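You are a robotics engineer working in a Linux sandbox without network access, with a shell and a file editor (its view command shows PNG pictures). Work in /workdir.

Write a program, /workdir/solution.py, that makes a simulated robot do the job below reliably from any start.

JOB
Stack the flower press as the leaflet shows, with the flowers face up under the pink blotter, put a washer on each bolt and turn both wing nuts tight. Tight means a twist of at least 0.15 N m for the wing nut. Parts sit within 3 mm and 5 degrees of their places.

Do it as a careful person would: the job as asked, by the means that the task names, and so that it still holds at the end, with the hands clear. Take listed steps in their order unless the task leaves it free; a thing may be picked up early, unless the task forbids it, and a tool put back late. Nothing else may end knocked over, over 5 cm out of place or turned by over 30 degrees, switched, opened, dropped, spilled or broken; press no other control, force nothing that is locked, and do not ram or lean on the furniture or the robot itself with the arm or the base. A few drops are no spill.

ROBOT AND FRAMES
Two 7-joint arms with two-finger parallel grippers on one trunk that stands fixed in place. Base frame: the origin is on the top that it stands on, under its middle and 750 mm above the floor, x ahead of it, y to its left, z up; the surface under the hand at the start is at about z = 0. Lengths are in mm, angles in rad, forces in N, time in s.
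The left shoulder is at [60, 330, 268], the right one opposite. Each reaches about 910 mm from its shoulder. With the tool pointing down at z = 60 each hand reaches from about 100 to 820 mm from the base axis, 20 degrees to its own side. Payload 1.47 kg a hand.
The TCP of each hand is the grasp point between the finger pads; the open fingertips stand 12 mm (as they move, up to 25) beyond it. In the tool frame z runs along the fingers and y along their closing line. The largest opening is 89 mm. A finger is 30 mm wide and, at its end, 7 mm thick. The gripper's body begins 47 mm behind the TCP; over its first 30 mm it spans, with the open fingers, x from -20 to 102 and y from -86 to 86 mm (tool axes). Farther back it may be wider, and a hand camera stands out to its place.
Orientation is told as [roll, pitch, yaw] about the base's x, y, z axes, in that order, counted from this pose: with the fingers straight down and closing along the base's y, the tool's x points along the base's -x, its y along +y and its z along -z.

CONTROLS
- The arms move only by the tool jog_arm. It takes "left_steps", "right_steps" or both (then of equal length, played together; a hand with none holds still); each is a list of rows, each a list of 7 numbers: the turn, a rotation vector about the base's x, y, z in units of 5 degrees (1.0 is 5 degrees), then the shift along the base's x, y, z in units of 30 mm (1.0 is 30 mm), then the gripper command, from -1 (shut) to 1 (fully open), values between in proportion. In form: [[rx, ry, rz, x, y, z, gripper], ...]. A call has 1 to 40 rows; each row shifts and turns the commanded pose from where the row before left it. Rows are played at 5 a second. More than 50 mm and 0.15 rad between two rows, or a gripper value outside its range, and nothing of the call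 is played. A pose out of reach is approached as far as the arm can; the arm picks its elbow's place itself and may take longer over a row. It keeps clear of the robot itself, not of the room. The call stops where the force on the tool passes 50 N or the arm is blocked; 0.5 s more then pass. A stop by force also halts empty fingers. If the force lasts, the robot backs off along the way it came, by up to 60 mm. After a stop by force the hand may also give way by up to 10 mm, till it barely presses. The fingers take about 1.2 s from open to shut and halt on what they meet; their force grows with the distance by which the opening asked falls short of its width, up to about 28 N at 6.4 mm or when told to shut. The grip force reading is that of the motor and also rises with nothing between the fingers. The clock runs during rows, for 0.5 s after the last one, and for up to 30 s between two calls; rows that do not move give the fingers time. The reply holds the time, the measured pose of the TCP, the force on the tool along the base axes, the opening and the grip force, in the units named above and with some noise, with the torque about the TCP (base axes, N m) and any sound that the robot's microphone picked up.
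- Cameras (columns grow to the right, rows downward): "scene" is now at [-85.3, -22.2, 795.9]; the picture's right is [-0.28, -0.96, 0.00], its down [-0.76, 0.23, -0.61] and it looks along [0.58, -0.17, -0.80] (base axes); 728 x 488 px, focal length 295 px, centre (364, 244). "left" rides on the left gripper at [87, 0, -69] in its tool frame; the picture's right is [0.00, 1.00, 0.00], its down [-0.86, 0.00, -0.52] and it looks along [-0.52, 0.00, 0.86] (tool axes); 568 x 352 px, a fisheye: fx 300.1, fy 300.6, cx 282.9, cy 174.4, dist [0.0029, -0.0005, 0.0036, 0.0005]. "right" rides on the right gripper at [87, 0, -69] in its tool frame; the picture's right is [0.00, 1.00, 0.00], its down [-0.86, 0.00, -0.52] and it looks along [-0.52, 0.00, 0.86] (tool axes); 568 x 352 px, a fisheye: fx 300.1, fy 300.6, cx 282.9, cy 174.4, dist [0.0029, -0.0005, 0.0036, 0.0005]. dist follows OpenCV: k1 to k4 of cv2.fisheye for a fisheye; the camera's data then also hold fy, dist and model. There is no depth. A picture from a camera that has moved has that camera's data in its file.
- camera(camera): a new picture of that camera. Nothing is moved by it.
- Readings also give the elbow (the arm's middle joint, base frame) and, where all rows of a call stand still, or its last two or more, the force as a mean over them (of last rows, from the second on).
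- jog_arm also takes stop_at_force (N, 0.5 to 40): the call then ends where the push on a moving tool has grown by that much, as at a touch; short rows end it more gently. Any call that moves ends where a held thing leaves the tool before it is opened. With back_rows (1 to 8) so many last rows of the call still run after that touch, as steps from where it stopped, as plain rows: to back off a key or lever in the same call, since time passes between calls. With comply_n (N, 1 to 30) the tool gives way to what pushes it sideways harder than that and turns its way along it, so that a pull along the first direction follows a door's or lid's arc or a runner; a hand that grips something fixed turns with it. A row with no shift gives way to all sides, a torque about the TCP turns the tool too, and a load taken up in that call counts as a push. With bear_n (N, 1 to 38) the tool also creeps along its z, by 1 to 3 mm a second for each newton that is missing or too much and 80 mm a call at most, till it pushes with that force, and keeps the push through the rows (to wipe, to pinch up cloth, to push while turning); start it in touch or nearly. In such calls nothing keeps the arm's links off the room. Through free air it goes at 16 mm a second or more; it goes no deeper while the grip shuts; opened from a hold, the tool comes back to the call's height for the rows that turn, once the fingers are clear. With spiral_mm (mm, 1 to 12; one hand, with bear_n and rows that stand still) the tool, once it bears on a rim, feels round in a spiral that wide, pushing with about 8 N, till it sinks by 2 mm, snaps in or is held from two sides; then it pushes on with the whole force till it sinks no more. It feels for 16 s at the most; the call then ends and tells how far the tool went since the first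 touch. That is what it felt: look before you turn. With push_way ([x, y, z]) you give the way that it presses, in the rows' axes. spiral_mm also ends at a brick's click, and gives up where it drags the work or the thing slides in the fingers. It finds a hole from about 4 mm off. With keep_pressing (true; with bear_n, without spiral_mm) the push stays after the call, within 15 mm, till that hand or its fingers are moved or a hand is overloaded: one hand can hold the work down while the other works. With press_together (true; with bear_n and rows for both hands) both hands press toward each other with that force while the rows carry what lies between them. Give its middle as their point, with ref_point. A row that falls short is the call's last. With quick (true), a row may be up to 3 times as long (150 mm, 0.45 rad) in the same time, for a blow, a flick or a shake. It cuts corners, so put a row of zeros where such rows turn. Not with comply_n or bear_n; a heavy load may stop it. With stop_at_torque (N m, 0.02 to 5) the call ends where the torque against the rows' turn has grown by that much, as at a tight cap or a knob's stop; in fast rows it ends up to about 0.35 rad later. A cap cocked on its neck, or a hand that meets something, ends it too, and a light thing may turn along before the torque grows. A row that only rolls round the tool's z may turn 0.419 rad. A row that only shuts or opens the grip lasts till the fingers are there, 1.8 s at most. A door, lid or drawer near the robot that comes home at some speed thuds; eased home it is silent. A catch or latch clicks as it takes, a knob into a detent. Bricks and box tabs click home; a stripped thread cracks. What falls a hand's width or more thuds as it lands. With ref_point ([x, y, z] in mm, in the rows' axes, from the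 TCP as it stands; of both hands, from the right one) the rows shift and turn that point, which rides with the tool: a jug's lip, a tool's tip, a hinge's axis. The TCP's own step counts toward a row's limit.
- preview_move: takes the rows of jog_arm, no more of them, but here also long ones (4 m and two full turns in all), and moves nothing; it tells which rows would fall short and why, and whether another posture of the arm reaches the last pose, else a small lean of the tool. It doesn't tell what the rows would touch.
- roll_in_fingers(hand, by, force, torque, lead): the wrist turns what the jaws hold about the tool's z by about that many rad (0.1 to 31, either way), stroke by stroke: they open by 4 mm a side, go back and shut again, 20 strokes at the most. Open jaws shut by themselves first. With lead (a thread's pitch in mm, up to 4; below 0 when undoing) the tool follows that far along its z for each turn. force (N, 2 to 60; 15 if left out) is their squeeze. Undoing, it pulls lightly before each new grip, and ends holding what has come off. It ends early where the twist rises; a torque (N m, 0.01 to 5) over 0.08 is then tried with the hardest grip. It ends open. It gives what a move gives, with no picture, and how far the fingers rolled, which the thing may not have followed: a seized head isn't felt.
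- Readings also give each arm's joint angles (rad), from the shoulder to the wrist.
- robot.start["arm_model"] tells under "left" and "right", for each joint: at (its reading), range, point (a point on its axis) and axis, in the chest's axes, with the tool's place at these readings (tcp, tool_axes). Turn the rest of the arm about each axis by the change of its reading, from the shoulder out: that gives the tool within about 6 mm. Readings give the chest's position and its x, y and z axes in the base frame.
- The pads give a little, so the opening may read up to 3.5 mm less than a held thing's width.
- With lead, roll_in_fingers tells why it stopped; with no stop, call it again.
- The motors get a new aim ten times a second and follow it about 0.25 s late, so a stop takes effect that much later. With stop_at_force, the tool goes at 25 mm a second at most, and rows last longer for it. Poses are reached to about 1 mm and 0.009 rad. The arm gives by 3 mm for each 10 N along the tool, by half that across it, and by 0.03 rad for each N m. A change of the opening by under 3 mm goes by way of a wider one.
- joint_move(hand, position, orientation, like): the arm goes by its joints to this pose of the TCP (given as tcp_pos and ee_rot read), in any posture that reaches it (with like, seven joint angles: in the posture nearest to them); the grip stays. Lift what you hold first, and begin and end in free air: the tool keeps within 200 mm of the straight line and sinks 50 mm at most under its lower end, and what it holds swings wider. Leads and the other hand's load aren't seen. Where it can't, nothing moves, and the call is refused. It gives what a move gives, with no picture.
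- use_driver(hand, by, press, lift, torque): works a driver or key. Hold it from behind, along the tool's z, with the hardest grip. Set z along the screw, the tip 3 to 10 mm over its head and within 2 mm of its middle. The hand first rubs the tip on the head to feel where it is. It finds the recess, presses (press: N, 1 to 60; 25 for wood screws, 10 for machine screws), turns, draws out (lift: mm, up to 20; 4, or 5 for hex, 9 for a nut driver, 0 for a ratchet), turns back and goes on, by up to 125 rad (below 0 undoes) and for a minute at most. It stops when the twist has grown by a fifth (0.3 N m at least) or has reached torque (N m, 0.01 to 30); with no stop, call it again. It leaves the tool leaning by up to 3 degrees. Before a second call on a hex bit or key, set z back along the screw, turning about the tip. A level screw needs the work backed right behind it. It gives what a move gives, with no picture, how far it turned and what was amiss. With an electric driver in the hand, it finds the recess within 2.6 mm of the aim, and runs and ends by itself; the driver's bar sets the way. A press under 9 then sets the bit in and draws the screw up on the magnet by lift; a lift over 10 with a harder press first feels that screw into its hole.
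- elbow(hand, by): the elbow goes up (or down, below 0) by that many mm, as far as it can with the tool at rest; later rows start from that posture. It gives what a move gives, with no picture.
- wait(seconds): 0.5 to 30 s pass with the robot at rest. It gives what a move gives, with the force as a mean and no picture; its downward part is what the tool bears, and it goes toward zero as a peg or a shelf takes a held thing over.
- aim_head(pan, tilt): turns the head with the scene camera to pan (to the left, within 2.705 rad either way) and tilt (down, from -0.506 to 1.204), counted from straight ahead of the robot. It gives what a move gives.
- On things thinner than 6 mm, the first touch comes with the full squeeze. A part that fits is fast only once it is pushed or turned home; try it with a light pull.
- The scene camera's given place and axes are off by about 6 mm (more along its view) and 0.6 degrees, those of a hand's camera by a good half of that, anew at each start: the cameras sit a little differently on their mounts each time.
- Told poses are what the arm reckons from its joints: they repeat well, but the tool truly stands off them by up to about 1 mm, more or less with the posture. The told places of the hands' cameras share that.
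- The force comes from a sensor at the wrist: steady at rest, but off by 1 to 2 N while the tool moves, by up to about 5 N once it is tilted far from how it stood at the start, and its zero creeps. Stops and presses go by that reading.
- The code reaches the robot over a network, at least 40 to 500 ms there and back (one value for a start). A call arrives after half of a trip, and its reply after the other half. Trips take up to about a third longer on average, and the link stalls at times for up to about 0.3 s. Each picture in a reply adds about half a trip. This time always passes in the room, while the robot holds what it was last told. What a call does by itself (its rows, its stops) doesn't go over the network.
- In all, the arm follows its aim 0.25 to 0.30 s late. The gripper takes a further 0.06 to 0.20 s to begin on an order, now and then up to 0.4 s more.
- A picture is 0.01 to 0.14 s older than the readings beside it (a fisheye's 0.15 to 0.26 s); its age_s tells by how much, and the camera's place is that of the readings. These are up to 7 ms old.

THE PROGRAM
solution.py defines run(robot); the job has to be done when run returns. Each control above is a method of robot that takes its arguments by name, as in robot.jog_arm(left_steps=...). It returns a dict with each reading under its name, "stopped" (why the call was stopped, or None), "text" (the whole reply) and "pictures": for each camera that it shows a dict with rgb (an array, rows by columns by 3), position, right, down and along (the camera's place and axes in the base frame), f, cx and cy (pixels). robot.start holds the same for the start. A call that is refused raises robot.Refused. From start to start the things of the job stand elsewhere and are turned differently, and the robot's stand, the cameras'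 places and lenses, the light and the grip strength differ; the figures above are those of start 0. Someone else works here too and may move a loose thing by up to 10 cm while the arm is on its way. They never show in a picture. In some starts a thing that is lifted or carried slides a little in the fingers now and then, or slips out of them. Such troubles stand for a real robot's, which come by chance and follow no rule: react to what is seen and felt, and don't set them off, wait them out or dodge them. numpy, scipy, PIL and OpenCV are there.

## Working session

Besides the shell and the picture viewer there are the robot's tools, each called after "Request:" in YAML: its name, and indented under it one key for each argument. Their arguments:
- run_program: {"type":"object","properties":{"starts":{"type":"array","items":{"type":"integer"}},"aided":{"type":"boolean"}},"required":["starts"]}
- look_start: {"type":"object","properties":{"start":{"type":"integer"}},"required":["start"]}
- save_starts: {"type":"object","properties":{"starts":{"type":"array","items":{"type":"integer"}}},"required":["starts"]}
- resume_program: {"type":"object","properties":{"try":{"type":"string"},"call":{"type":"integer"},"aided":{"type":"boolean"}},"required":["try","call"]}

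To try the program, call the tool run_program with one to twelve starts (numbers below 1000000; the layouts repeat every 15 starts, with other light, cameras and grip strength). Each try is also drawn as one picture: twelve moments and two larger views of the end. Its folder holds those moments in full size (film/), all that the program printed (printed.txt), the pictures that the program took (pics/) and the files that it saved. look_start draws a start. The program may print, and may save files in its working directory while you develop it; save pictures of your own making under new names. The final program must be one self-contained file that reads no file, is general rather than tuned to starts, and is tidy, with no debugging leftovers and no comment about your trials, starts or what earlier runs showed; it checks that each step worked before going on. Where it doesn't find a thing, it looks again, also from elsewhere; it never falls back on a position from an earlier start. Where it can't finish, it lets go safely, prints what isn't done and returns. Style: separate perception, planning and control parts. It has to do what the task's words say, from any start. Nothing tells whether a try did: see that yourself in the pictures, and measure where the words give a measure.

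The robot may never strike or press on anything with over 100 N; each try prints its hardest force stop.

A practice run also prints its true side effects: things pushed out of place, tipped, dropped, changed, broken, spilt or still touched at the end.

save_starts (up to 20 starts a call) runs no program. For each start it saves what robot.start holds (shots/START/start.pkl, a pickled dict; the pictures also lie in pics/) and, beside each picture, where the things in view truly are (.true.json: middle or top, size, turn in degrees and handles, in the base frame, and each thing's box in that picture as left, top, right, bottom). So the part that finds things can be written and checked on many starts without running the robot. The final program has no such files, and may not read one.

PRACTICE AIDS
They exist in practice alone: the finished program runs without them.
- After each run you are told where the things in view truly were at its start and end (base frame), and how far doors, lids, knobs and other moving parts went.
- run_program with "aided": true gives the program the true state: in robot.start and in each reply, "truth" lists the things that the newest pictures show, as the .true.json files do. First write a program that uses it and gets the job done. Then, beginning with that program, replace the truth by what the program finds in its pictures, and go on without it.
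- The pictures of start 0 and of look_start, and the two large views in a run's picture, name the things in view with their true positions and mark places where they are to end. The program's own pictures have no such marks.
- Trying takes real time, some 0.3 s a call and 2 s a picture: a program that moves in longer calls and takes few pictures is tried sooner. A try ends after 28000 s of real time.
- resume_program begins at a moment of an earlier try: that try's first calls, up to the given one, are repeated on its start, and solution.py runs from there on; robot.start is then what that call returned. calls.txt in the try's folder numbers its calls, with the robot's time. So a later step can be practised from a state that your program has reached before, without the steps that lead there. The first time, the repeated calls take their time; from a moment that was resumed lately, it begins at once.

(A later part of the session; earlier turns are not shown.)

Request:
run_program:
  starts: [30,31,32,33,34,35,36,37,38,40,42,43]
  aided: true

```text
start 30: the program ran to its end; ended at 908 s after 562 calls; force stops 0; side effects: none; picture: runs/017_start30/film.png
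truly, at the start (base frame, mm): flower press base middle [344.0, 52.0, 35.0], turned -76.0 degrees; corrugated spacer middle [534.0, -170.0, 18.0], turned 89.0 degrees; flower blotter middle [367.0, 222.0, 18.0], turned 89.0 degrees; plain blotter middle [453.0, 221.0, 18.0], turned 89.0 degrees; corrugated spacer middle [362.0, -168.0, 18.0], turned 89.0 degrees; flower press top middle [448.0, -169.0, 21.0], turned 89.0 degrees; thick washer middle [520.0, -25.0, 17.0], turned 89.0 degrees; thick washer middle [521.0, 75.0, 17.0], turned 89.0 degrees; wing nut middle [554.0, 236.0, 17.0], turned -30.0 degrees; wing nut middle [630.0, 97.0, 9.0], turned 175.0 degrees; pressing board middle [450.0, 26.0, 9.0], turned 89.0 degrees; press leaflet middle [175.0, 60.0, 133.0], turned 90.0 degrees
truly, at the end (base frame, mm): flower press base middle [434.0, 25.0, 35.0], turned -91.0 degrees; corrugated spacer middle [434.0, 26.0, 36.0], turned 89.0 degrees; flower blotter middle [434.0, 25.0, 28.0], turned 89.0 degrees; plain blotter middle [435.0, 26.0, 32.0], turned 89.0 degrees; corrugated spacer middle [434.0, 25.0, 24.0], turned 89.0 degrees; flower press top middle [435.0, 25.0, 42.0], turned 89.0 degrees; thick washer middle [433.0, -36.0, 49.0], turned 128.0 degrees; thick washer middle [436.0, 87.0, 49.0], turned 146.0 degrees; wing nut middle [474.0, -6.0, 13.0], turned -62.0 degrees; wing nut middle [435.0, 87.0, 65.0], turned 113.0 degrees; press leaflet middle [175.0, 60.0, 133.0], turned 90.0 degrees; pressing board middle [450.0, 26.0, 9.0], turned 89.0 degrees
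Trouble with layer 2, the flower blotter: TEST the flower blotter was let fall.
Trouble with layer 2, the flower blotter: the fingers have no room at the flower blotter.
Trouble with starting the right nut: TEST the nut was let fall.
Trouble with starting the right nut: the fingers have no room at the nut.
Trouble with starting the right nut: the fingers have no room at the nut.
Trouble with starting the right nut: the fingers have no room at the nut.
Trouble with starting the right nut: the fingers have no room at the nut.
Trouble with starting the right nut: the fingers have no room at the nut.
Trouble with starting the right nut: the fingers have no room at the nut.
Not done: starting the right nut; tightening the left nut; tightening the right nut; trying the left nut again; the last look.

start 31: the program ran to its end; ended at 687 s after 347 calls; force stops 0; side effects: none; picture: runs/017_start31/film.png
truly, at the start (base frame, mm): flower press base middle [384.0, 58.0, 35.0], turned -150.0 degrees; corrugated spacer middle [536.0, -135.0, 18.0], turned 90.0 degrees; flower blotter middle [364.0, 255.0, 18.0], turned 90.0 degrees; plain blotter middle [450.0, 255.0, 18.0], turned 90.0 degrees; corrugated spacer middle [364.0, -135.0, 18.0], turned 90.0 degrees; flower press top middle [450.0, -135.0, 21.0], turned 90.0 degrees; thick washer middle [520.0, 10.0, 17.0], turned 90.0 degrees; thick washer middle [520.0, 110.0, 17.0], turned 90.0 degrees; wing nut middle [610.0, 34.0, 9.0], turned 139.0 degrees; wing nut middle [297.0, 242.0, 9.0], turned -71.0 degrees; pressing board middle [450.0, 60.0, 9.0], turned 90.0 degrees; press leaflet middle [181.0, -7.0, 133.0], turned 93.0 degrees
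truly, at the end (base frame, mm): flower press base middle [434.0, 59.0, 35.0], turned 89.0 degrees; corrugated spacer middle [536.0, -135.0, 18.0], turned 90.0 degrees; flower blotter middle [364.0, 255.0, 18.0], turned 90.0 degrees; plain blotter middle [450.0, 255.0, 18.0], turned 90.0 degrees; corrugated spacer middle [473.0, 55.0, 19.0], turned 89.0 degrees; flower press top middle [450.0, -135.0, 21.0], turned 90.0 degrees; thick washer middle [520.0, 10.0, 17.0], turned 90.0 degrees; thick washer middle [520.0, 110.0, 17.0], turned 90.0 degrees; wing nut middle [610.0, 34.0, 9.0], turned 139.0 degrees; wing nut middle [297.0, 242.0, 9.0], turned -71.0 degrees; pressing board middle [450.0, 60.0, 9.0], turned 90.0 degrees; press leaflet middle [181.0, -7.0, 133.0], turned 93.0 degrees
Trouble with placing the base: TEST the base was let fall.
Trouble with placing the base: the base slipped out of the fingers.
Trouble with layer 1, the spacer: TEST the spacer was let fall.
Trouble with layer 1, the spacer: the fingers have no room at the spacer.
Trouble with layer 1, the spacer: the fingers have no room at the spacer.
Trouble with layer 1, the spacer: the fingers have no room at the spacer.
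Trouble with layer 1, the spacer: the fingers have no room at the spacer.
Trouble with layer 1, the spacer: the fingers have no room at the spacer.
Trouble with layer 1, the spacer: the fingers have no room at the spacer.
Not done: layer 1, the spacer; layer 2, the flower blotter; layer 3, the pink blotter; layer 4, the spacer; layer 5, the top; the left washer; the right washer; starting the left nut; starting the right nut; tightening the left nut; tightening the right nut; trying the left nut again; the last look.

start 32: the program ran to its end; ended at 727 s after 354 calls; force stops 0; side effects: none; picture: runs/017_start32/film.png
truly, at the start (base frame, mm): flower press base middle [412.0, -13.0, 35.0], turned 20.0 degrees; corrugated spacer middle [564.0, -231.0, 18.0], turned 93.0 degrees; flower blotter middle [369.0, 148.0, 18.0], turned 93.0 degrees; plain blotter middle [455.0, 153.0, 18.0], turned 93.0 degrees; corrugated spacer middle [392.0, -241.0, 18.0], turned 93.0 degrees; flower press top middle [478.0, -236.0, 21.0], turned 93.0 degrees; thick washer middle [539.0, -87.0, 17.0], turned 93.0 degrees; thick washer middle [533.0, 13.0, 17.0], turned 93.0 degrees; wing nut middle [552.0, -48.0, 17.0], turned 35.0 degrees; wing nut middle [592.0, 111.0, 10.0], turned -151.0 degrees; press leaflet middle [188.0, -28.0, 133.0], turned 89.0 degrees; pressing board middle [466.0, -42.0, 9.0], turned 93.0 degrees
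truly, at the end (base frame, mm): flower press base middle [453.0, -42.0, 35.0], turned 93.0 degrees; corrugated spacer middle [564.0, -231.0, 18.0], turned 93.0 degrees; flower blotter middle [453.0, -41.0, 28.0], turned 94.0 degrees; plain blotter middle [495.0, 33.0, 21.0], turned 94.0 degrees; corrugated spacer middle [452.0, -41.0, 24.0], turned 94.0 degrees; flower press top middle [478.0, -236.0, 21.0], turned 93.0 degrees; thick washer middle [539.0, -87.0, 17.0], turned 93.0 degrees; thick washer middle [533.0, 13.0, 17.0], turned 93.0 degrees; wing nut middle [552.0, -48.0, 17.0], turned 35.0 degrees; wing nut middle [592.0, 111.0, 10.0], turned -151.0 degrees; pressing board middle [466.0, -42.0, 9.0], turned 93.0 degrees; press leaflet middle [188.0, -28.0, 133.0], turned 89.0 degrees
Trouble with layer 3, the pink blotter: TEST the pink blotter was let fall.
Trouble with layer 3, the pink blotter: the fingers have no room at the pink blotter.
Trouble with layer 3, the pink blotter: the fingers have no room at the pink blotter.
Trouble with layer 3, the pink blotter: the fingers have no room at the pink blotter.
Trouble with layer 3, the pink blotter: the fingers have no room at the pink blotter.
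Trouble with layer 3, the pink blotter: the fingers missed the pink blotter.
Trouble with layer 3, the pink blotter: the fingers missed the pink blotter.
Not done: layer 3, the pink blotter; layer 4, the spacer; layer 5, the top; the left washer; the right washer; starting the left nut; starting the right nut; tightening the left nut; tightening the right nut; trying the left nut again; the last look.

start 33: the program ran to its end; ended at 1156 s after 557 calls; force stops 0; side effects: none; picture: runs/017_start33/film.png
truly, at the start (base frame, mm): flower press base middle [374.0, -75.0, 35.0], turned -28.0 degrees; corrugated spacer middle [536.0, -235.0, 18.0], turned 90.0 degrees; flower blotter middle [364.0, 155.0, 18.0], turned 90.0 degrees; plain blotter middle [450.0, 155.0, 18.0], turned 90.0 degrees; corrugated spacer middle [364.0, -235.0, 18.0], turned 90.0 degrees; flower press top middle [450.0, -235.0, 21.0], turned 90.0 degrees; thick washer middle [520.0, -90.0, 17.0], turned 90.0 degrees; thick washer middle [520.0, 10.0, 17.0], turned 90.0 degrees; wing nut middle [357.0, 32.0, 17.0], turned -84.0 degrees; wing nut middle [605.0, 15.0, 9.0], turned 111.0 degrees; pressing board middle [450.0, -40.0, 9.0], turned 90.0 degrees; press leaflet middle [179.0, 41.0, 133.0], turned 90.0 degrees
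truly, at the end (base frame, mm): flower press base middle [438.0, -41.0, 35.0], turned 90.0 degrees; corrugated spacer middle [536.0, -235.0, 18.0], turned 90.0 degrees; flower blotter middle [439.0, -42.0, 28.0], turned 90.0 degrees; plain blotter middle [393.0, -26.0, 21.0], turned 90.0 degrees; corrugated spacer middle [438.0, -42.0, 24.0], turned -90.0 degrees; flower press top middle [450.0, -235.0, 21.0], turned 90.0 degrees; thick washer middle [520.0, -90.0, 17.0], turned 90.0 degrees; thick washer middle [520.0, 10.0, 17.0], turned 90.0 degrees; wing nut middle [357.0, 32.0, 17.0], turned -84.0 degrees; wing nut middle [605.0, 15.0, 9.0], turned 111.0 degrees; pressing board middle [450.0, -40.0, 9.0], turned 90.0 degrees; press leaflet middle [179.0, 41.0, 133.0], turned 90.0 degrees
Trouble with placing the base: TEST the base was let fall.
Trouble with layer 1, the spacer: TEST the spacer was let fall.
Trouble with layer 3, the pink blotter: TEST the pink blotter was let fall.
Trouble with layer 3, the pink blotter: the fingers have no room at the pink blotter.
Trouble with layer 3, the pink blotter: the fingers have no room at the pink blotter.
Trouble with layer 3, the pink blotter: the fingers have no room at the pink blotter.
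Trouble with layer 3, the pink blotter: the fingers have no room at the pink blotter.
Trouble with layer 3, the pink blotter: the fingers have no room at the pink blotter.
Trouble with layer 3, the pink blotter: the fingers have no room at the pink blotter.
Not done: layer 3, the pink blotter; layer 4, the spacer; layer 5, the top; the left washer; the right washer; starting the left nut; starting the right nut; tightening the left nut; tightening the right nut; trying the left nut again; the last look.

start 34: the program ran to its end; ended at 663 s after 298 calls; force stops 0; side effects: none; picture: runs/017_start34/film.png
truly, at the start (base frame, mm): flower press base middle [595.0, 139.0, 32.0], turned 82.0 degrees; corrugated spacer middle [536.0, -285.0, 18.0], turned 90.0 degrees; flower blotter middle [364.0, 105.0, 18.0], turned 90.0 degrees; plain blotter middle [450.0, 105.0, 18.0], turned 90.0 degrees; corrugated spacer middle [364.0, -285.0, 18.0], turned 90.0 degrees; flower press top middle [450.0, -285.0, 21.0], turned 90.0 degrees; thick washer middle [520.0, -140.0, 17.0], turned 90.0 degrees; thick washer middle [520.0, -40.0, 17.0], turned 90.0 degrees; wing nut middle [613.0, -14.0, 9.0], turned -57.0 degrees; wing nut middle [465.0, -107.0, 17.0], turned 147.0 degrees; press leaflet middle [204.0, 16.0, 133.0], turned 88.0 degrees; pressing board middle [450.0, -90.0, 9.0], turned 90.0 degrees
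truly, at the end (base frame, mm): flower press base middle [381.0, -91.0, 35.0], turned 90.0 degrees; corrugated spacer middle [381.0, -90.0, 27.0], turned 90.0 degrees; flower blotter middle [364.0, 105.0, 18.0], turned 90.0 degrees; plain blotter middle [450.0, 105.0, 18.0], turned 90.0 degrees; corrugated spacer middle [427.0, -81.0, 18.0], turned 90.0 degrees; flower press top middle [450.0, -285.0, 21.0], turned 90.0 degrees; thick washer middle [520.0, -140.0, 17.0], turned 90.0 degrees; thick washer middle [520.0, -40.0, 17.0], turned 90.0 degrees; wing nut middle [613.0, -14.0, 9.0], turned -57.0 degrees; wing nut middle [465.0, -107.0, 17.0], turned 147.0 degrees; pressing board middle [450.0, -90.0, 9.0], turned 90.0 degrees; press leaflet middle [204.0, 16.0, 133.0], turned 88.0 degrees
Trouble with layer 1, the spacer: TEST the spacer was let fall.
Trouble with layer 1, the spacer: the fingers have no room at the spacer.
Trouble with layer 1, the spacer: the fingers have no room at the spacer.
Trouble with layer 1, the spacer: the fingers have no room at the spacer.
Trouble with layer 1, the spacer: the fingers have no room at the spacer.
Trouble with layer 1, the spacer: it does not lie flat on the stack.
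Trouble with layer 1, the spacer: the fingers have no room at the spacer.
Not done: layer 1, the spacer; layer 2, the flower blotter; layer 3, the pink blotter; layer 4, the spacer; layer 5, the top; the left washer; the right washer; starting the left nut; starting the right nut; tightening the left nut; tightening the right nut; trying the left nut again; the last look.

start 35: the program ran to its end; ended at 539 s after 295 calls; force stops 0; side effects: none; picture: runs/017_start35/film.png
truly, at the start (base frame, mm): flower press base middle [349.0, -12.0, 35.0], turned -76.0 degrees; corrugated spacer middle [536.0, -235.0, 18.0], turned 90.0 degrees; flower blotter middle [364.0, 155.0, 18.0], turned 90.0 degrees; plain blotter middle [450.0, 155.0, 18.0], turned 90.0 degrees; corrugated spacer middle [364.0, -235.0, 18.0], turned 90.0 degrees; flower press top middle [450.0, -235.0, 21.0], turned 90.0 degrees; thick washer middle [520.0, -90.0, 17.0], turned 90.0 degrees; thick washer middle [520.0, 10.0, 17.0], turned 90.0 degrees; wing nut middle [564.0, -51.0, 17.0], turned 122.0 degrees; wing nut middle [623.0, -137.0, 9.0], turned 140.0 degrees; press leaflet middle [184.0, -4.0, 133.0], turned 88.0 degrees; pressing board middle [450.0, -40.0, 9.0], turned 90.0 degrees
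truly, at the end (base frame, mm): flower press base middle [436.0, -40.0, 35.0], turned -90.0 degrees; corrugated spacer middle [536.0, -235.0, 18.0], turned 90.0 degrees; flower blotter middle [388.0, -24.0, 19.0], turned 89.0 degrees; plain blotter middle [450.0, 155.0, 18.0], turned 90.0 degrees; corrugated spacer middle [436.0, -39.0, 24.0], turned 89.0 degrees; flower press top middle [450.0, -235.0, 21.0], turned 90.0 degrees; thick washer middle [520.0, -90.0, 17.0], turned 90.0 degrees; thick washer middle [520.0, 10.0, 17.0], turned 90.0 degrees; wing nut middle [564.0, -51.0, 17.0], turned 122.0 degrees; wing nut middle [623.0, -137.0, 9.0], turned 140.0 degrees; pressing board middle [450.0, -40.0, 9.0], turned 90.0 degrees
Trouble with layer 2, the flower blotter: TEST the flower blotter was let fall.
Trouble with layer 2, the flower blotter: the fingers have no room at the flower blotter.
Trouble with layer 2, the flower blotter: the fingers have no room at the flower blotter.
Trouble with layer 2, the flower blotter: the fingers have no room at the flower blotter.
Trouble with layer 2, the flower blotter: the fingers have no room at the flower blotter.
Trouble with layer 2, the flower blotter: the fingers have no room at the flower blotter.
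Trouble with layer 2, the flower blotter: the fingers have no room at the flower blotter.
Not done: layer 2, the flower blotter; layer 3, the pink blotter; layer 4, the spacer; layer 5, the top; the left washer; the right washer; starting the left nut; starting the right nut; tightening the left nut; tightening the right nut; trying the left nut again; the last look.

start 36: the program ran to its end; ended at 990 s after 527 calls; force stops 0; side effects: none; picture: runs/017_start36/film.png
truly, at the start (base frame, mm): flower press base middle [393.0, -18.0, 35.0], turned -3.0 degrees; corrugated spacer middle [536.0, -237.0, 18.0], turned 89.0 degrees; flower blotter middle [372.0, 156.0, 18.0], turned 89.0 degrees; plain blotter middle [458.0, 154.0, 18.0], turned 89.0 degrees; corrugated spacer middle [364.0, -234.0, 18.0], turned 89.0 degrees; flower press top middle [450.0, -235.0, 21.0], turned 89.0 degrees; thick washer middle [523.0, -92.0, 17.0], turned 89.0 degrees; thick washer middle [525.0, 8.0, 17.0], turned 89.0 degrees; wing nut middle [548.0, 171.0, 17.0], turned 73.0 degrees; wing nut middle [621.0, 71.0, 9.0], turned 86.0 degrees; pressing board middle [454.0, -41.0, 9.0], turned 89.0 degrees; press leaflet middle [181.0, 0.0, 133.0], turned 88.0 degrees
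truly, at the end (base frame, mm): flower press base middle [438.0, -43.0, 35.0], turned 86.0 degrees; corrugated spacer middle [438.0, -43.0, 36.0], turned 86.0 degrees; flower blotter middle [439.0, -43.0, 28.0], turned 86.0 degrees; plain blotter middle [437.0, -43.0, 32.0], turned 86.0 degrees; corrugated spacer middle [438.0, -43.0, 24.0], turned 86.0 degrees; flower press top middle [439.0, -44.0, 42.0], turned 85.0 degrees; thick washer middle [434.0, -105.0, 49.0], turned 30.0 degrees; thick washer middle [443.0, 19.0, 49.0], turned -97.0 degrees; wing nut middle [443.0, 19.0, 65.0], turned -74.0 degrees; wing nut middle [433.0, -105.0, 65.0], turned -84.0 degrees; pressing board middle [454.0, -41.0, 9.0], turned 89.0 degrees
Trouble with placing the base: TEST the base was let fall.
Trouble with the left washer: TEST the washer was let fall.
Trouble with the right washer: TEST the washer was let fall.
The press is stacked and tight.

start 37: the program ran to its end; ended at 583 s after 291 calls; force stops 0; side effects: none; picture: runs/017_start37/film.png
truly, at the start (base frame, mm): flower press base middle [360.0, -115.0, 34.0], turned -4.0 degrees; corrugated spacer middle [536.0, -235.0, 18.0], turned 90.0 degrees; flower blotter middle [364.0, 155.0, 18.0], turned 90.0 degrees; plain blotter middle [450.0, 155.0, 18.0], turned 90.0 degrees; corrugated spacer middle [364.0, -235.0, 18.0], turned 90.0 degrees; flower press top middle [450.0, -235.0, 21.0], turned 90.0 degrees; thick washer middle [520.0, -90.0, 17.0], turned 90.0 degrees; thick washer middle [520.0, 10.0, 17.0], turned 90.0 degrees; wing nut middle [528.0, 70.0, 17.0], turned 73.0 degrees; wing nut middle [560.0, -120.0, 17.0], turned -70.0 degrees; press leaflet middle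 [175.0, -40.0, 133.0], turned 90.0 degrees; pressing board middle [450.0, -40.0, 9.0], turned 90.0 degrees
truly, at the end (base frame, mm): flower press base middle [434.0, -39.0, 35.0], turned 90.0 degrees; corrugated spacer middle [536.0, -235.0, 18.0], turned 90.0 degrees; flower blotter middle [394.0, -11.0, 21.0], turned 90.0 degrees; plain blotter middle [450.0, 155.0, 18.0], turned 90.0 degrees; corrugated spacer middle [435.0, -39.0, 24.0], turned 90.0 degrees; flower press top middle [450.0, -235.0, 21.0], turned 90.0 degrees; thick washer middle [520.0, -90.0, 17.0], turned 90.0 degrees; thick washer middle [520.0, 10.0, 17.0], turned 90.0 degrees; wing nut middle [528.0, 70.0, 17.0], turned 73.0 degrees; wing nut middle [560.0, -120.0, 17.0], turned -70.0 degrees; pressing board middle [450.0, -40.0, 9.0], turned 90.0 degrees; press leaflet middle [175.0, -40.0, 133.0], turned 90.0 degrees
Trouble with layer 2, the flower blotter: TEST the flower blotter was let fall.
Trouble with layer 2, the flower blotter: the fingers have no room at the flower blotter.
Trouble with layer 2, the flower blotter: the fingers have no room at the flower blotter.
Trouble with layer 2, the flower blotter: the fingers have no room at the flower blotter.
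Trouble with layer 2, the flower blotter: the fingers have no room at the flower blotter.
Trouble with layer 2, the flower blotter: the fingers have no room at the flower blotter.
Trouble with layer 2, the flower blotter: the fingers have no room at the flower blotter.
Not done: layer 2, the flower blotter; layer 3, the pink blotter; layer 4, the spacer; layer 5, the top; the left washer; the right washer; starting the left nut; starting the right nut; tightening the left nut; tightening the right nut; trying the left nut again; the last look.

start 38: the program ran to its end; ended at 835 s after 410 calls; force stops 0; side effects: none; picture: runs/017_start38/film.png
truly, at the start (base frame, mm): flower press base middle [425.0, 122.0, 35.0], turned -168.0 degrees; corrugated spacer middle [544.0, -126.0, 18.0], turned 90.0 degrees; flower blotter middle [373.0, 265.0, 18.0], turned 90.0 degrees; plain blotter middle [459.0, 264.0, 18.0], turned 90.0 degrees; corrugated spacer middle [372.0, -125.0, 18.0], turned 90.0 degrees; flower press top middle [458.0, -126.0, 21.0], turned 90.0 degrees; thick washer middle [528.0, 19.0, 17.0], turned 90.0 degrees; thick washer middle [528.0, 119.0, 17.0], turned 90.0 degrees; wing nut middle [265.0, 345.0, 9.0], turned -117.0 degrees; wing nut middle [516.0, 208.0, 17.0], turned 127.0 degrees; pressing board middle [458.0, 69.0, 9.0], turned 90.0 degrees; press leaflet middle [189.0, 6.0, 133.0], turned 93.0 degrees
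truly, at the end (base frame, mm): flower press base middle [443.0, 67.0, 35.0], turned 90.0 degrees; corrugated spacer middle [544.0, -126.0, 18.0], turned 90.0 degrees; flower blotter middle [403.0, 90.0, 21.0], turned 90.0 degrees; plain blotter middle [459.0, 264.0, 18.0], turned 90.0 degrees; corrugated spacer middle [444.0, 67.0, 24.0], turned 90.0 degrees; flower press top middle [458.0, -126.0, 21.0], turned 90.0 degrees; thick washer middle [528.0, 19.0, 17.0], turned 90.0 degrees; thick washer middle [528.0, 119.0, 17.0], turned 90.0 degrees; wing nut middle [265.0, 345.0, 9.0], turned -117.0 degrees; wing nut middle [516.0, 208.0, 17.0], turned 127.0 degrees; pressing board middle [458.0, 69.0, 9.0], turned 90.0 degrees; press leaflet middle [189.0, 6.0, 133.0], turned 93.0 degrees
Trouble with layer 1, the spacer: TEST the spacer was let fall.
Trouble with layer 1, the spacer: the right hand was stopped in row 2 (right hand): the held thing left the tool; the commanded pose is now the measured one.
Trouble with layer 1, the spacer: the fingers missed the spacer.
Trouble with layer 2, the flower blotter: TEST the flower blotter was let fall.
Trouble with layer 2, the flower blotter: the fingers have no room at the flower blotter.
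Trouble with layer 2, the flower blotter: the flower blotter slipped out of the fingers.
Trouble with layer 2, the flower blotter: the fingers have no room at the flower blotter.
Trouble with layer 2, the flower blotter: the fingers have no room at the flower blotter.
Trouble with layer 2, the flower blotter: the fingers have no room at the flower blotter.
Trouble with layer 2, the flower blotter: the fingers have no room at the flower blotter.
Not done: layer 2, the flower blotter; layer 3, the pink blotter; layer 4, the spacer; layer 5, the top; the left washer; the right washer; starting the left nut; starting the right nut; tightening the left nut; tightening the right nut; trying the left nut again; the last look.

start 40: the program ran to its end; ended at 516 s after 262 calls; force stops 0; side effects: none; picture: runs/017_start40/film.png
truly, at the start (base frame, mm): flower press base middle [427.0, 49.0, 35.0], turned 11.0 degrees; corrugated spacer middle [562.0, -107.0, 18.0], turned 92.0 degrees; flower blotter middle [374.0, 276.0, 18.0], turned 92.0 degrees; plain blotter middle [460.0, 279.0, 18.0], turned 92.0 degrees; corrugated spacer middle [390.0, -114.0, 18.0], turned 92.0 degrees; flower press top middle [476.0, -110.0, 21.0], turned 92.0 degrees; thick washer middle [540.0, 37.0, 17.0], turned 92.0 degrees; thick washer middle [536.0, 137.0, 17.0], turned 92.0 degrees; wing nut middle [380.0, 142.0, 17.0], turned -29.0 degrees; wing nut middle [306.0, 44.0, 9.0], turned 73.0 degrees; pressing board middle [468.0, 84.0, 9.0], turned 92.0 degrees; press leaflet middle [173.0, 23.0, 133.0], turned 92.0 degrees
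truly, at the end (base frame, mm): flower press base middle [462.0, 82.0, 35.0], turned -88.0 degrees; corrugated spacer middle [562.0, -107.0, 18.0], turned 92.0 degrees; flower blotter middle [374.0, 276.0, 18.0], turned 92.0 degrees; plain blotter middle [460.0, 279.0, 18.0], turned 92.0 degrees; corrugated spacer middle [500.0, 84.0, 19.0], turned 92.0 degrees; flower press top middle [476.0, -110.0, 21.0], turned 92.0 degrees; thick washer middle [540.0, 37.0, 17.0], turned 92.0 degrees; thick washer middle [536.0, 137.0, 17.0], turned 92.0 degrees; wing nut middle [380.0, 142.0, 17.0], turned -29.0 degrees; wing nut middle [306.0, 44.0, 9.0], turned 73.0 degrees; pressing board middle [468.0, 84.0, 9.0], turned 92.0 degrees; press leaflet middle [173.0, 23.0, 133.0], turned 92.0 degrees
Trouble with layer 1, the spacer: TEST the spacer was let fall.
Trouble with layer 1, the spacer: the fingers have no room at the spacer.
Trouble with layer 1, the spacer: the fingers have no room at the spacer.
Trouble with layer 1, the spacer: the fingers have no room at the spacer.
Trouble with layer 1, the spacer: the fingers have no room at the spacer.
Trouble with layer 1, the spacer: the fingers have no room at the spacer.
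Trouble with layer 1, the spacer: the fingers have no room at the spacer.
Not done: layer 1, the spacer; layer 2, the flower blotter; layer 3, the pink blotter; layer 4, the spacer; layer 5, the top; the left washer; the right washer; starting the left nut; starting the right nut; tightening the left nut; tightening the right nut; trying the left nut again; the last look.

start 42: the program ran to its end; ended at 756 s after 414 calls; force stops 0; side effects: none; picture: runs/017_start42/film.png
truly, at the start (base frame, mm): flower press base middle [414.0, 131.0, 35.0], turned 52.0 degrees; corrugated spacer middle [566.0, -87.0, 18.0], turned 94.0 degrees; flower blotter middle [370.0, 291.0, 18.0], turned 94.0 degrees; plain blotter middle [456.0, 297.0, 18.0], turned 94.0 degrees; corrugated spacer middle [394.0, -98.0, 18.0], turned 94.0 degrees; flower press top middle [480.0, -93.0, 21.0], turned 94.0 degrees; thick washer middle [541.0, 56.0, 17.0], turned 94.0 degrees; thick washer middle [535.0, 156.0, 17.0], turned 94.0 degrees; wing nut middle [496.0, 15.0, 17.0], turned 82.0 degrees; wing nut middle [565.0, 268.0, 17.0], turned 57.0 degrees; pressing board middle [468.0, 102.0, 9.0], turned 94.0 degrees; press leaflet middle [179.0, -1.0, 133.0], turned 93.0 degrees
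truly, at the end (base frame, mm): flower press base middle [409.0, 92.0, 35.0], turned -87.0 degrees; corrugated spacer middle [566.0, -87.0, 18.0], turned 94.0 degrees; flower blotter middle [450.0, 167.0, 20.0], turned 112.0 degrees; plain blotter middle [459.0, 299.0, 18.0], turned 98.0 degrees; corrugated spacer middle [408.0, 91.0, 24.0], turned 93.0 degrees; flower press top middle [480.0, -93.0, 21.0], turned 94.0 degrees; thick washer middle [541.0, 56.0, 17.0], turned 94.0 degrees; thick washer middle [535.0, 156.0, 17.0], turned 94.0 degrees; wing nut middle [496.0, 15.0, 17.0], turned 82.0 degrees; wing nut middle [565.0, 268.0, 17.0], turned 57.0 degrees; pressing board middle [468.0, 102.0, 9.0], turned 94.0 degrees
Trouble with placing the base: TEST the base was let fall.
Trouble with placing the base: the base slipped out of the fingers.
Trouble with layer 2, the flower blotter: TEST the flower blotter was let fall.
Trouble with layer 2, the flower blotter: the fingers have no room at the flower blotter.
Trouble with layer 2, the flower blotter: the fingers have no room at the flower blotter.
Trouble with layer 2, the flower blotter: the fingers have no room at the flower blotter.
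Trouble with layer 2, the flower blotter: the fingers have no room at the flower blotter.
Trouble with layer 2, the flower blotter: the fingers have no room at the flower blotter.
Trouble with layer 2, the flower blotter: the flower blotter slipped out of the fingers.
Not done: layer 2, the flower blotter; layer 3, the pink blotter; layer 4, the spacer; layer 5, the top; the left washer; the right washer; starting the left nut; starting the right nut; tightening the left nut; tightening the right nut; trying the left nut again; the last look.

start 43: the program ran to its end; ended at 683 s after 380 calls; force stops 0; side effects: none; picture: runs/017_start43/film.png
truly, at the start (base frame, mm): flower press base middle [415.0, 10.0, 35.0], turned 90.0 degrees; corrugated spacer middle [536.0, -185.0, 18.0], turned 90.0 degrees; flower blotter middle [364.0, 205.0, 18.0], turned 90.0 degrees; plain blotter middle [450.0, 205.0, 18.0], turned 90.0 degrees; corrugated spacer middle [364.0, -185.0, 18.0], turned 90.0 degrees; flower press top middle [450.0, -185.0, 21.0], turned 90.0 degrees; thick washer middle [520.0, -40.0, 17.0], turned 90.0 degrees; thick washer middle [520.0, 60.0, 17.0], turned 90.0 degrees; wing nut middle [317.0, 17.0, 12.0], turned -155.0 degrees; wing nut middle [474.0, 60.0, 17.0], turned -133.0 degrees; pressing board middle [450.0, 10.0, 9.0], turned 90.0 degrees; press leaflet middle [178.0, -7.0, 133.0], turned 89.0 degrees
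truly, at the end (base frame, mm): flower press base middle [397.0, 11.0, 35.0], turned 90.0 degrees; corrugated spacer middle [536.0, -185.0, 18.0], turned 90.0 degrees; flower blotter middle [434.0, 101.0, 20.0], turned 118.0 degrees; plain blotter middle [455.0, 209.0, 18.0], turned 96.0 degrees; corrugated spacer middle [396.0, 10.0, 24.0], turned 90.0 degrees; flower press top middle [450.0, -185.0, 21.0], turned 90.0 degrees; thick washer middle [520.0, -40.0, 17.0], turned 90.0 degrees; thick washer middle [520.0, 60.0, 17.0], turned 90.0 degrees; wing nut middle [317.0, 18.0, 12.0], turned -155.0 degrees; wing nut middle [496.0, 58.0, 13.0], turned -84.0 degrees; pressing board middle [450.0, 10.0, 9.0], turned 90.0 degrees
Trouble with placing the base: TEST the base was let fall.
Trouble with placing the base: the base slipped out of the fingers.
Letting go: the left hand was stopped in row 3 (left hand): the held thing left the tool; the commanded pose is now the measured one.
Trouble with layer 2, the flower blotter: the flower blotter slipped out of the fingers.
Trouble with layer 2, the flower blotter: the flower blotter slipped out of the fingers.
Trouble with layer 2, the flower blotter: the fingers missed the flower blotter.
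Trouble with layer 2, the flower blotter: the fingers have no room at the flower blotter.
Trouble with layer 2, the flower blotter: the fingers have no room at the flower blotter.
Trouble with layer 2, the flower blotter: the fingers have no room at the flower blotter.
Trouble with layer 2, the flower blotter: the fingers have no room at the flower blotter.
Not done: layer 2, the flower blotter; layer 3, the pink blotter; layer 4, the spacer; layer 5, the top; the left washer; the right washer; starting the left nut; starting the right nut; tightening the left nut; tightening the right nut; trying the left nut again; the last look.
```

```bash
cd /workdir && cat > dev/lg.sh <<'EOF'
#!/bin/sh
# usage: lg.sh run pattern nlines  -> compact log from the first match on
awk -v p="$2" 'f||$0~p{f=1;print}' /workdir/runs/$1/out.txt | grep -v "   pic \|views_from_above\|'park'\]\|close_views\|'settle'\|^      washer\|^      top\|let_go'\]" | sed "s/ J1 [-0-9]* ey [-0-9]*//; s/'//g; s/ Tz[-0-9.]*//; s/ cpu .*//; s/stopped in row/STOP/; s/{stop_at_force: /{/" | cut -c1-${4:-165} | head -${3:-40}
EOF
chmod +x dev/lg.sh; dev/lg.sh 017_start31 "DROP spacer" 30; echo; dev/lg.sh 017_start35 "DROP flower" 26
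```

```text
  DROP spacer (463.2 41.5 93.5 | 0.2 -0.1 -90.6)
   . 320 r n2 (479.6 70.6 93.3 | 0.2 -0.1 -90.6) w55.1/54.9 F[-0.1, -0.3, 0.0] [travel, sight_bolts]   
## Trouble with layer 1, the spacer: TEST the spacer was let fall.
   . 321 r n2 (479.5 70.4 93.0 | 0.2 -0.1 -90.6) w67.3/67.1 F[-0.2, 0.0, -0.4] [set_opening, release]   
 > read_press #27 PRESS (433.8 58.4 8.0 | 0.0 -0.0 89.6) L0 w[] n[] s0.75
 > read_scene #28 mat (449.3 59.3 -0.0 | -0.0 0.0 -0.2) leaf (272.6 -6.0 0.0 | -0.0 -27.0 3.0)
      PRESS (433.8 58.4 8.0 | 0.0 -0.0 89.6) L0 w[] n[] s0.75
      pink blotter (449.6 254.2 16.1 | -0.0 0.0 89.9) s1.00
      flower blotter (364.0 254.5 16.1 | 0.7 0.0 89.9) s0.97
      nut (609.2 33.6 1.0 | 0.0 0.0 135.0) s0.82
      spacer (473.9 59.7 17.0 | 20.1 0.5 88.3) s0.80
      spacer (536.3 -135.5 15.8 | -0.1 -0.2 90.1) s0.73
      nut (301.1 231.9 7.3 | 15.7 8.9 121.2) s0.71
 > fit_part #29 spacer (473.3 59.5 16.7 | 19.4 0.7 87.8) s0.85
 > plan_grasps #30 []
 > plan_grasps #31 []
 > plan_drags #32 [[52.71, [(474.6 59.5 45.2 | 0.0 0.0 90.0), (482.9 28.6 45.2 | 0.0 0.0 90.0)]], [53.01, [(474.6 59.5 45.2 | 0.0 0.0 90.0), (482.9 90.4 45.2 | 0.0 0
   . 377 l n17 (474.0 59.1 54.9 | -0.1 -0.1 90.1) w0.0/0.0 F[0.1, -0.2, 0.2] [drag, pick_up]   
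   . 380 l n10 (474.3 58.9 47.3 | 0.0 -0.1 90.1) w0.0/0.0 F[0.3, -0.5, 0.7] [advance, drag] {2.5} STOP 8 (left hand): the force on the tool changed by as much as was
   . 382 l n11 (482.8 28.1 43.8 | 0.0 -0.2 90.0) w0.0/0.0 F[0.7, -0.3, 1.6] [drag, pick_up] {bear_n: 4}  
## Trouble with layer 1, the spacer: the fingers have no room at the spacer.
 > read_press #33 PRESS (434.3 58.5 8.0 | 0.0 -0.0 89.3) L0 w[] n[] s0.70
 > read_scene #34 mat (448.6 59.5 -0.0 | -0.0 0.0 -0.2) leaf (271.9 -8.0 0.0 | 0.0 -27.0 2.0)
      PRESS (434.3 58.5 8.0 | 0.0 -0.0 89.3) L0 w[] n[] s0.70
      flower blotter (363.3 254.7 15.6 | -0.1 -0.2 89.7) s0.94
      pink blotter (449.3 254.4 15.8 | -0.3 -0.1 89.9) s0.91
      spacer (472.6 56.0 16.9 | 22.5 -0.0 89.1) s0.77
      nut (608.5 32.8 -1.0 | 0.0 0.0 135.0) s0.76
      spacer (536.2 -135.5 15.8 | -0.0 -0.1 90.1) s0.73
      nut (302.3 232.1 7.3 | 15.7 8.9 121.2) s0.71

  DROP flower blotter (385.6 -17.3 94.5 | -0.3 -0.2 89.1)
   . 209 l n2 (389.3 -51.5 95.0 | -0.4 -0.1 89.0) w55.2/54.9 F[-0.6, -0.8, 0.3] [travel, sight_bolts]   
## Trouble with layer 2, the flower blotter: TEST the flower blotter was let fall.
   . 210 l n2 (389.4 -51.4 95.0 | -0.4 -0.1 89.1) w67.2/67.2 F[-0.5, -1.0, 0.1] [set_opening, release]   
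 > read_press #23 PRESS (435.8 -40.6 8.0 | 0.0 0.0 89.4) L1 w[] n[] s0.66
 > read_scene #24 mat (449.5 -41.5 -0.0 | -0.0 0.0 -0.1) leaf (276.1 -12.0 0.0 | 0.0 -27.0 -2.0)
      PRESS (435.8 -40.6 8.0 | 0.0 0.0 89.4) L1 w[] n[] s0.66
      pink blotter (449.9 153.9 15.7 | 0.9 0.3 90.0) s0.99
      spacer (535.2 -235.8 17.2 | 1.5 0.3 89.9) s0.95
      flower blotter (389.8 -27.0 18.5 | -20.7 0.2 87.8) s0.93
      nut (563.5 -52.1 6.0 | 0.0 0.0 120.0) s0.78
      nut (621.2 -137.4 -1.0 | 0.0 0.0 135.0) s0.76
 > fit_part #25 flower blotter (389.2 -26.4 17.2 | -22.4 0.9 88.1) s0.91
 > plan_grasps #26 []
 > plan_grasps #27 []
 > plan_drags #28 [[28.12, [(387.6 -26.3 45.6 | 0.0 0.0 -150.0), (365.0 -3.7 45.6 | 0.0 0.0 -150.0)]], [28.14, [(387.6 -26.3 45.6 | 0.0 0.0 -120.0), (365.0 -3.7 45.6
   . 256 r n9 (388.3 -26.3 55.2 | -0.0 -0.4 -150.1) w0.0/0.0 F[0.1, 0.0, 0.3] [drag, pick_up]   
   . 258 r n10 (388.4 -26.2 51.3 | -0.0 -0.4 -150.1) w0.0/0.0 F[-0.1, -0.2, 0.6] [advance, drag] {2.5} STOP 5 (right hand): the force on the tool changed by as much 
   . 260 r n11 (365.1 -4.2 42.1 | 0.0 0.0 -150.0) w0.0/0.0 F[0.3, -0.2, 0.3] [drag, pick_up] {bear_n: 4}  
## Trouble with layer 2, the flower blotter: the fingers have no room at the flower blotter.
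 > read_press #29 PRESS (436.3 -40.1 8.0 | 0.0 -0.0 88.9) L1 w[] n[] s0.71
 > read_scene #30 mat (449.5 -41.3 -0.0 | -0.0 0.0 -0.1) leaf (276.1 -12.0 0.0 | 0.0 -27.0 -2.0)
      PRESS (436.3 -40.1 8.0 | 0.0 -0.0 88.9) L1 w[] n[] s0.71
      pink blotter (450.2 153.9 16.0 | 0.0 0.3 89.9) s0.98
      flower blotter (390.0 -25.7 18.4 | -20.1 0.4 88.0) s0.94
      spacer (535.3 -236.4 16.9 | 0.4 0.7 89.9) s0.93
```

```bash
cd /workdir && dev/lg.sh 017_start43 "DROP base" 75 150 | grep -v "^      \(nut\|pink\|spacer\)"
```

```text
  DROP base (414.9 10.5 58.5 | -0.1 -0.2 89.5)
   . 122 l n2 (397.1 9.4 43.5 | -0.3 -0.1 89.6) w56.9/57.0 F[-0.1, 0.6, 3.5] [put_down, place_base]   
## Trouble with placing the base: TEST the base was let fall.
   . 123 l n2 (396.2 10.3 42.7 | -0.3 -0.1 89.6) w68.8/68.9 F[0.0, -0.4, 0.3] [set_opening, release]   
 > read_press #8 PRESS (413.0 11.1 8.0 | 0.0 0.0 89.3) L0 w[] n[] s0.94
 > read_scene #9 mat (451.1 10.6 0.0 | -0.0 -0.0 -0.2) leaf (269.9 -12.0 0.0 | -0.0 -27.0 -1.0)
      PRESS (413.0 11.1 8.0 | 0.0 0.0 89.3) L0 w[] n[] s0.94
      flower blotter (365.7 206.2 15.7 | 0.2 -0.2 89.7) s0.94
 > read_scene #10 mat (451.1 10.4 0.0 | -0.0 -0.0 -0.2) leaf (270.0 -10.0 0.0 | -0.0 -27.0 -1.0)
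      PRESS (413.0 11.1 8.0 | 0.0 0.0 89.3) L0 w[] n[] s0.94
      flower blotter (365.6 206.1 15.7 | -0.1 -0.3 89.6) s0.99
 > fit_part #11 PRESS (413.2 11.2 8.3 | 0.0 0.0 89.3) L0 w[] n[] s0.91
 > plan_grasps #12 [[0.36, grasp (0.0 0.0 24.5 | -0.0 0.0 -0.0) w52 o65 g0 sq1], [2.36, grasp (0.0 0.0 24.5 | -0.0 0.0 -0.0) w52 o61 g0 sq1], [2.63, g
 > plan_grasps #13 [[0.31, grasp (0.0 0.0 24.5 | 0.0 0.0 180.0) w52 o65 g0 sq1], [2.31, grasp (0.0 0.0 24.5 | 0.0 0.0 180.0) w52 o61 g0 sq1], [2.76, g
   . 190 l n16 (413.6 12.3 56.1 | 0.2 0.0 89.3) w64.4/65.0 F[0.0, -0.2, 0.1] [pick_up, place_base]   
   . 194 l n9 (412.6 11.2 32.1 | 0.2 0.0 89.3) w64.4/65.0 F[0.2, -0.1, -0.2] [advance, close_on] {4.0}  
   . 196 l n2 (412.6 11.3 32.3 | 0.2 0.0 89.3) w52.0/45.0 F[-0.7, 0.8, 1.7] [set_opening, close_on]   
   . 197 l n4 (412.6 11.5 42.7 | 0.2 0.0 89.3) w52.0/45.0 F[0.3, 0.1, -0.7] [lift, close_on]   
 > plan_put_downs #14 [[2.19, (396.2 10.3 32.0 | 0.2 0.0 89.8)], [3.43, (391.2 10.3 32.0 | 0.2 0.0 89.8)], [3.80, (401.2 10.3 32.0 | 0.2 0.0 89.8)]]
   . 199 l n5 (397.1 10.6 45.5 | 0.0 0.1 89.8) w44.5/45.0 F[-0.8, 1.1, 8.1] [put_down, place_base]   
## Trouble with placing the base: the base slipped out of the fingers.
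## Letting go: the left hand was STOP 3 (left hand): the held thing left the tool; the commanded pose is now the measured one.
   . 202 l n5 (395.1 11.9 128.0 | 0.1 -0.1 89.7) w44.8/45.0 F[0.1, -0.3, 0.0] [lift, let_go_in_place]   
 > read_press #15 PRESS (397.8 11.9 8.0 | 0.0 0.0 89.7) L0 w[] n[] s0.89
 > read_scene #16 mat (451.3 10.3 0.0 | -0.0 -0.0 -0.2) leaf (270.1 -10.0 0.0 | -0.0 -27.0 -1.0)
      PRESS (397.8 11.9 8.0 | 0.0 0.0 89.7) L0 w[] n[] s0.89
      flower blotter (365.5 206.0 15.5 | 0.6 -0.2 89.7) s0.97
 > read_scene #17 mat (451.2 10.5 -0.0 | -0.0 -0.0 -0.2) leaf (272.1 -8.0 0.0 | -0.0 -27.0 -1.0)
      PRESS (397.8 11.9 8.0 | 0.0 0.0 89.7) L0 w[] n[] s0.89
      flower blotter (365.4 206.3 15.3 | -0.3 -0.3 89.7) s0.97
 > read_press #18 PRESS (397.9 11.8 8.0 | 0.0 -0.0 89.5) L0 w[] n[] s0.91
===== layer 1, the spacer t 260.9 real 307
 > fit_part #19 spacer (364.5 -185.7 15.7 | 0.0 0.0 89.8) s1.00
 > plan_grasps #20 [[0.61, grasp (0.0 0.0 16.9 | -0.0 0.0 0.0) w50 o63 g0 sq1], [2.88, grasp (0.0 0.0 16.9 | -0.0 0.0 0.0) w50 o59 g0 sq1], [3.74, gra
 > plan_grasps #21 [[1.10, grasp (0.0 0.0 16.9 | 0.0 0.0 180.0) w50 o63 g0 sq1], [2.50, grasp (0.0 0.0 16.9 | -0.0 0.0 0.0) w50 o63 g0 sq1], [3.36, gr
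   . 274 r n16 (364.8 -185.9 57.7 | 0.3 -0.4 -90.0) w62.8/63.0 F[0.5, -0.4, -0.4] [pick_up, fetch]   
   . 278 r n8 (364.3 -185.1 32.3 | 0.3 -0.4 -90.1) w62.8/63.0 F[0.3, -0.1, -0.4] [advance, close_on] {4.0}  
   . 280 r n2 (364.2 -185.1 32.3 | 0.3 -0.4 -90.1) w50.0/45.5 F[0.4, -0.2, -0.2] [set_opening, close_on]   
   . 282 r n4 (364.9 -184.8 42.0 | 0.3 -0.4 -90.1) w50.0/45.5 F[0.4, -0.1, -0.3] [lift, close_on]   
   . 283 r n2 (364.5 -184.6 67.3 | 0.0 -0.2 -90.1) w50.0/45.5 F[0.4, 0.1, -0.4] [lift, fetch]   
 > fit_held #22 spacer (365.2 -184.9 50.9 | -0.0 0.0 89.6) s0.88
   . 286 r n11 (443.7 23.8 93.2 | 0.0 -0.2 -90.1) w50.0/45.5 F[0.6, -0.4, -0.2] [travel, sight_bolts]   
 > fit_held #23 spacer (444.3 23.5 76.8 | 0.0 0.0 89.6) s0.88
   . 288 r n9 (352.4 -99.8 93.5 | 0.0 -0.2 -90.1) w50.0/45.5 F[0.5, -0.3, -0.5] [travel, sight_bolts]   
 > fit_held #24 spacer (352.9 -100.3 76.8 | 0.0 0.0 89.6) s0.86
 > fit_bolts #25 (397.9 10.9 8.0 | -0.0 -0.0 89.5)
   . 291 r n10 (398.3 11.1 82.3 | 0.0 -0.2 -90.1) w50.0/45.5 F[0.3, -0.2, -0.1] [thread, lay_on_stack]   
 > fit_held #26 spacer (398.1 11.1 65.7 | 0.0 0.0 89.6) s0.88
   . 297 r n13 (397.5 11.3 70.9 | 0.0 -0.3 -90.1) w50.0/45.5 F[0.5, -0.2, -0.2] [advance, thread] {2.5}  
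   . 300 r n11 (397.9 11.3 45.2 | 0.0 -0.2 -90.1) w50.0/45.5 F[0.7, -0.4, -0.3] [advance, lay_on_stack] {4.0}  
   . 301 r n2 (397.9 11.4 46.3 | 0.0 -0.7 -90.1) w61.9/62.0 F[0.6, -0.3, -0.3] [set_opening, release]   
   . 302 r n3 (397.4 11.2 85.9 | 0.0 -0.7 -90.1) w61.9/62.0 F[0.7, -0.1, -0.3] [lift, lay_on_stack]   
 > read_press #27 PRESS (397.9 11.0 8.0 | 0.0 0.0 89.7) L1 w[] n[] s0.84
===== layer 2, the flower blotter t 308.2 real 344
 > fit_part #28 flower blotter (365.1 205.4 16.2 | -0.0 0.0 89.8) s1.00
```

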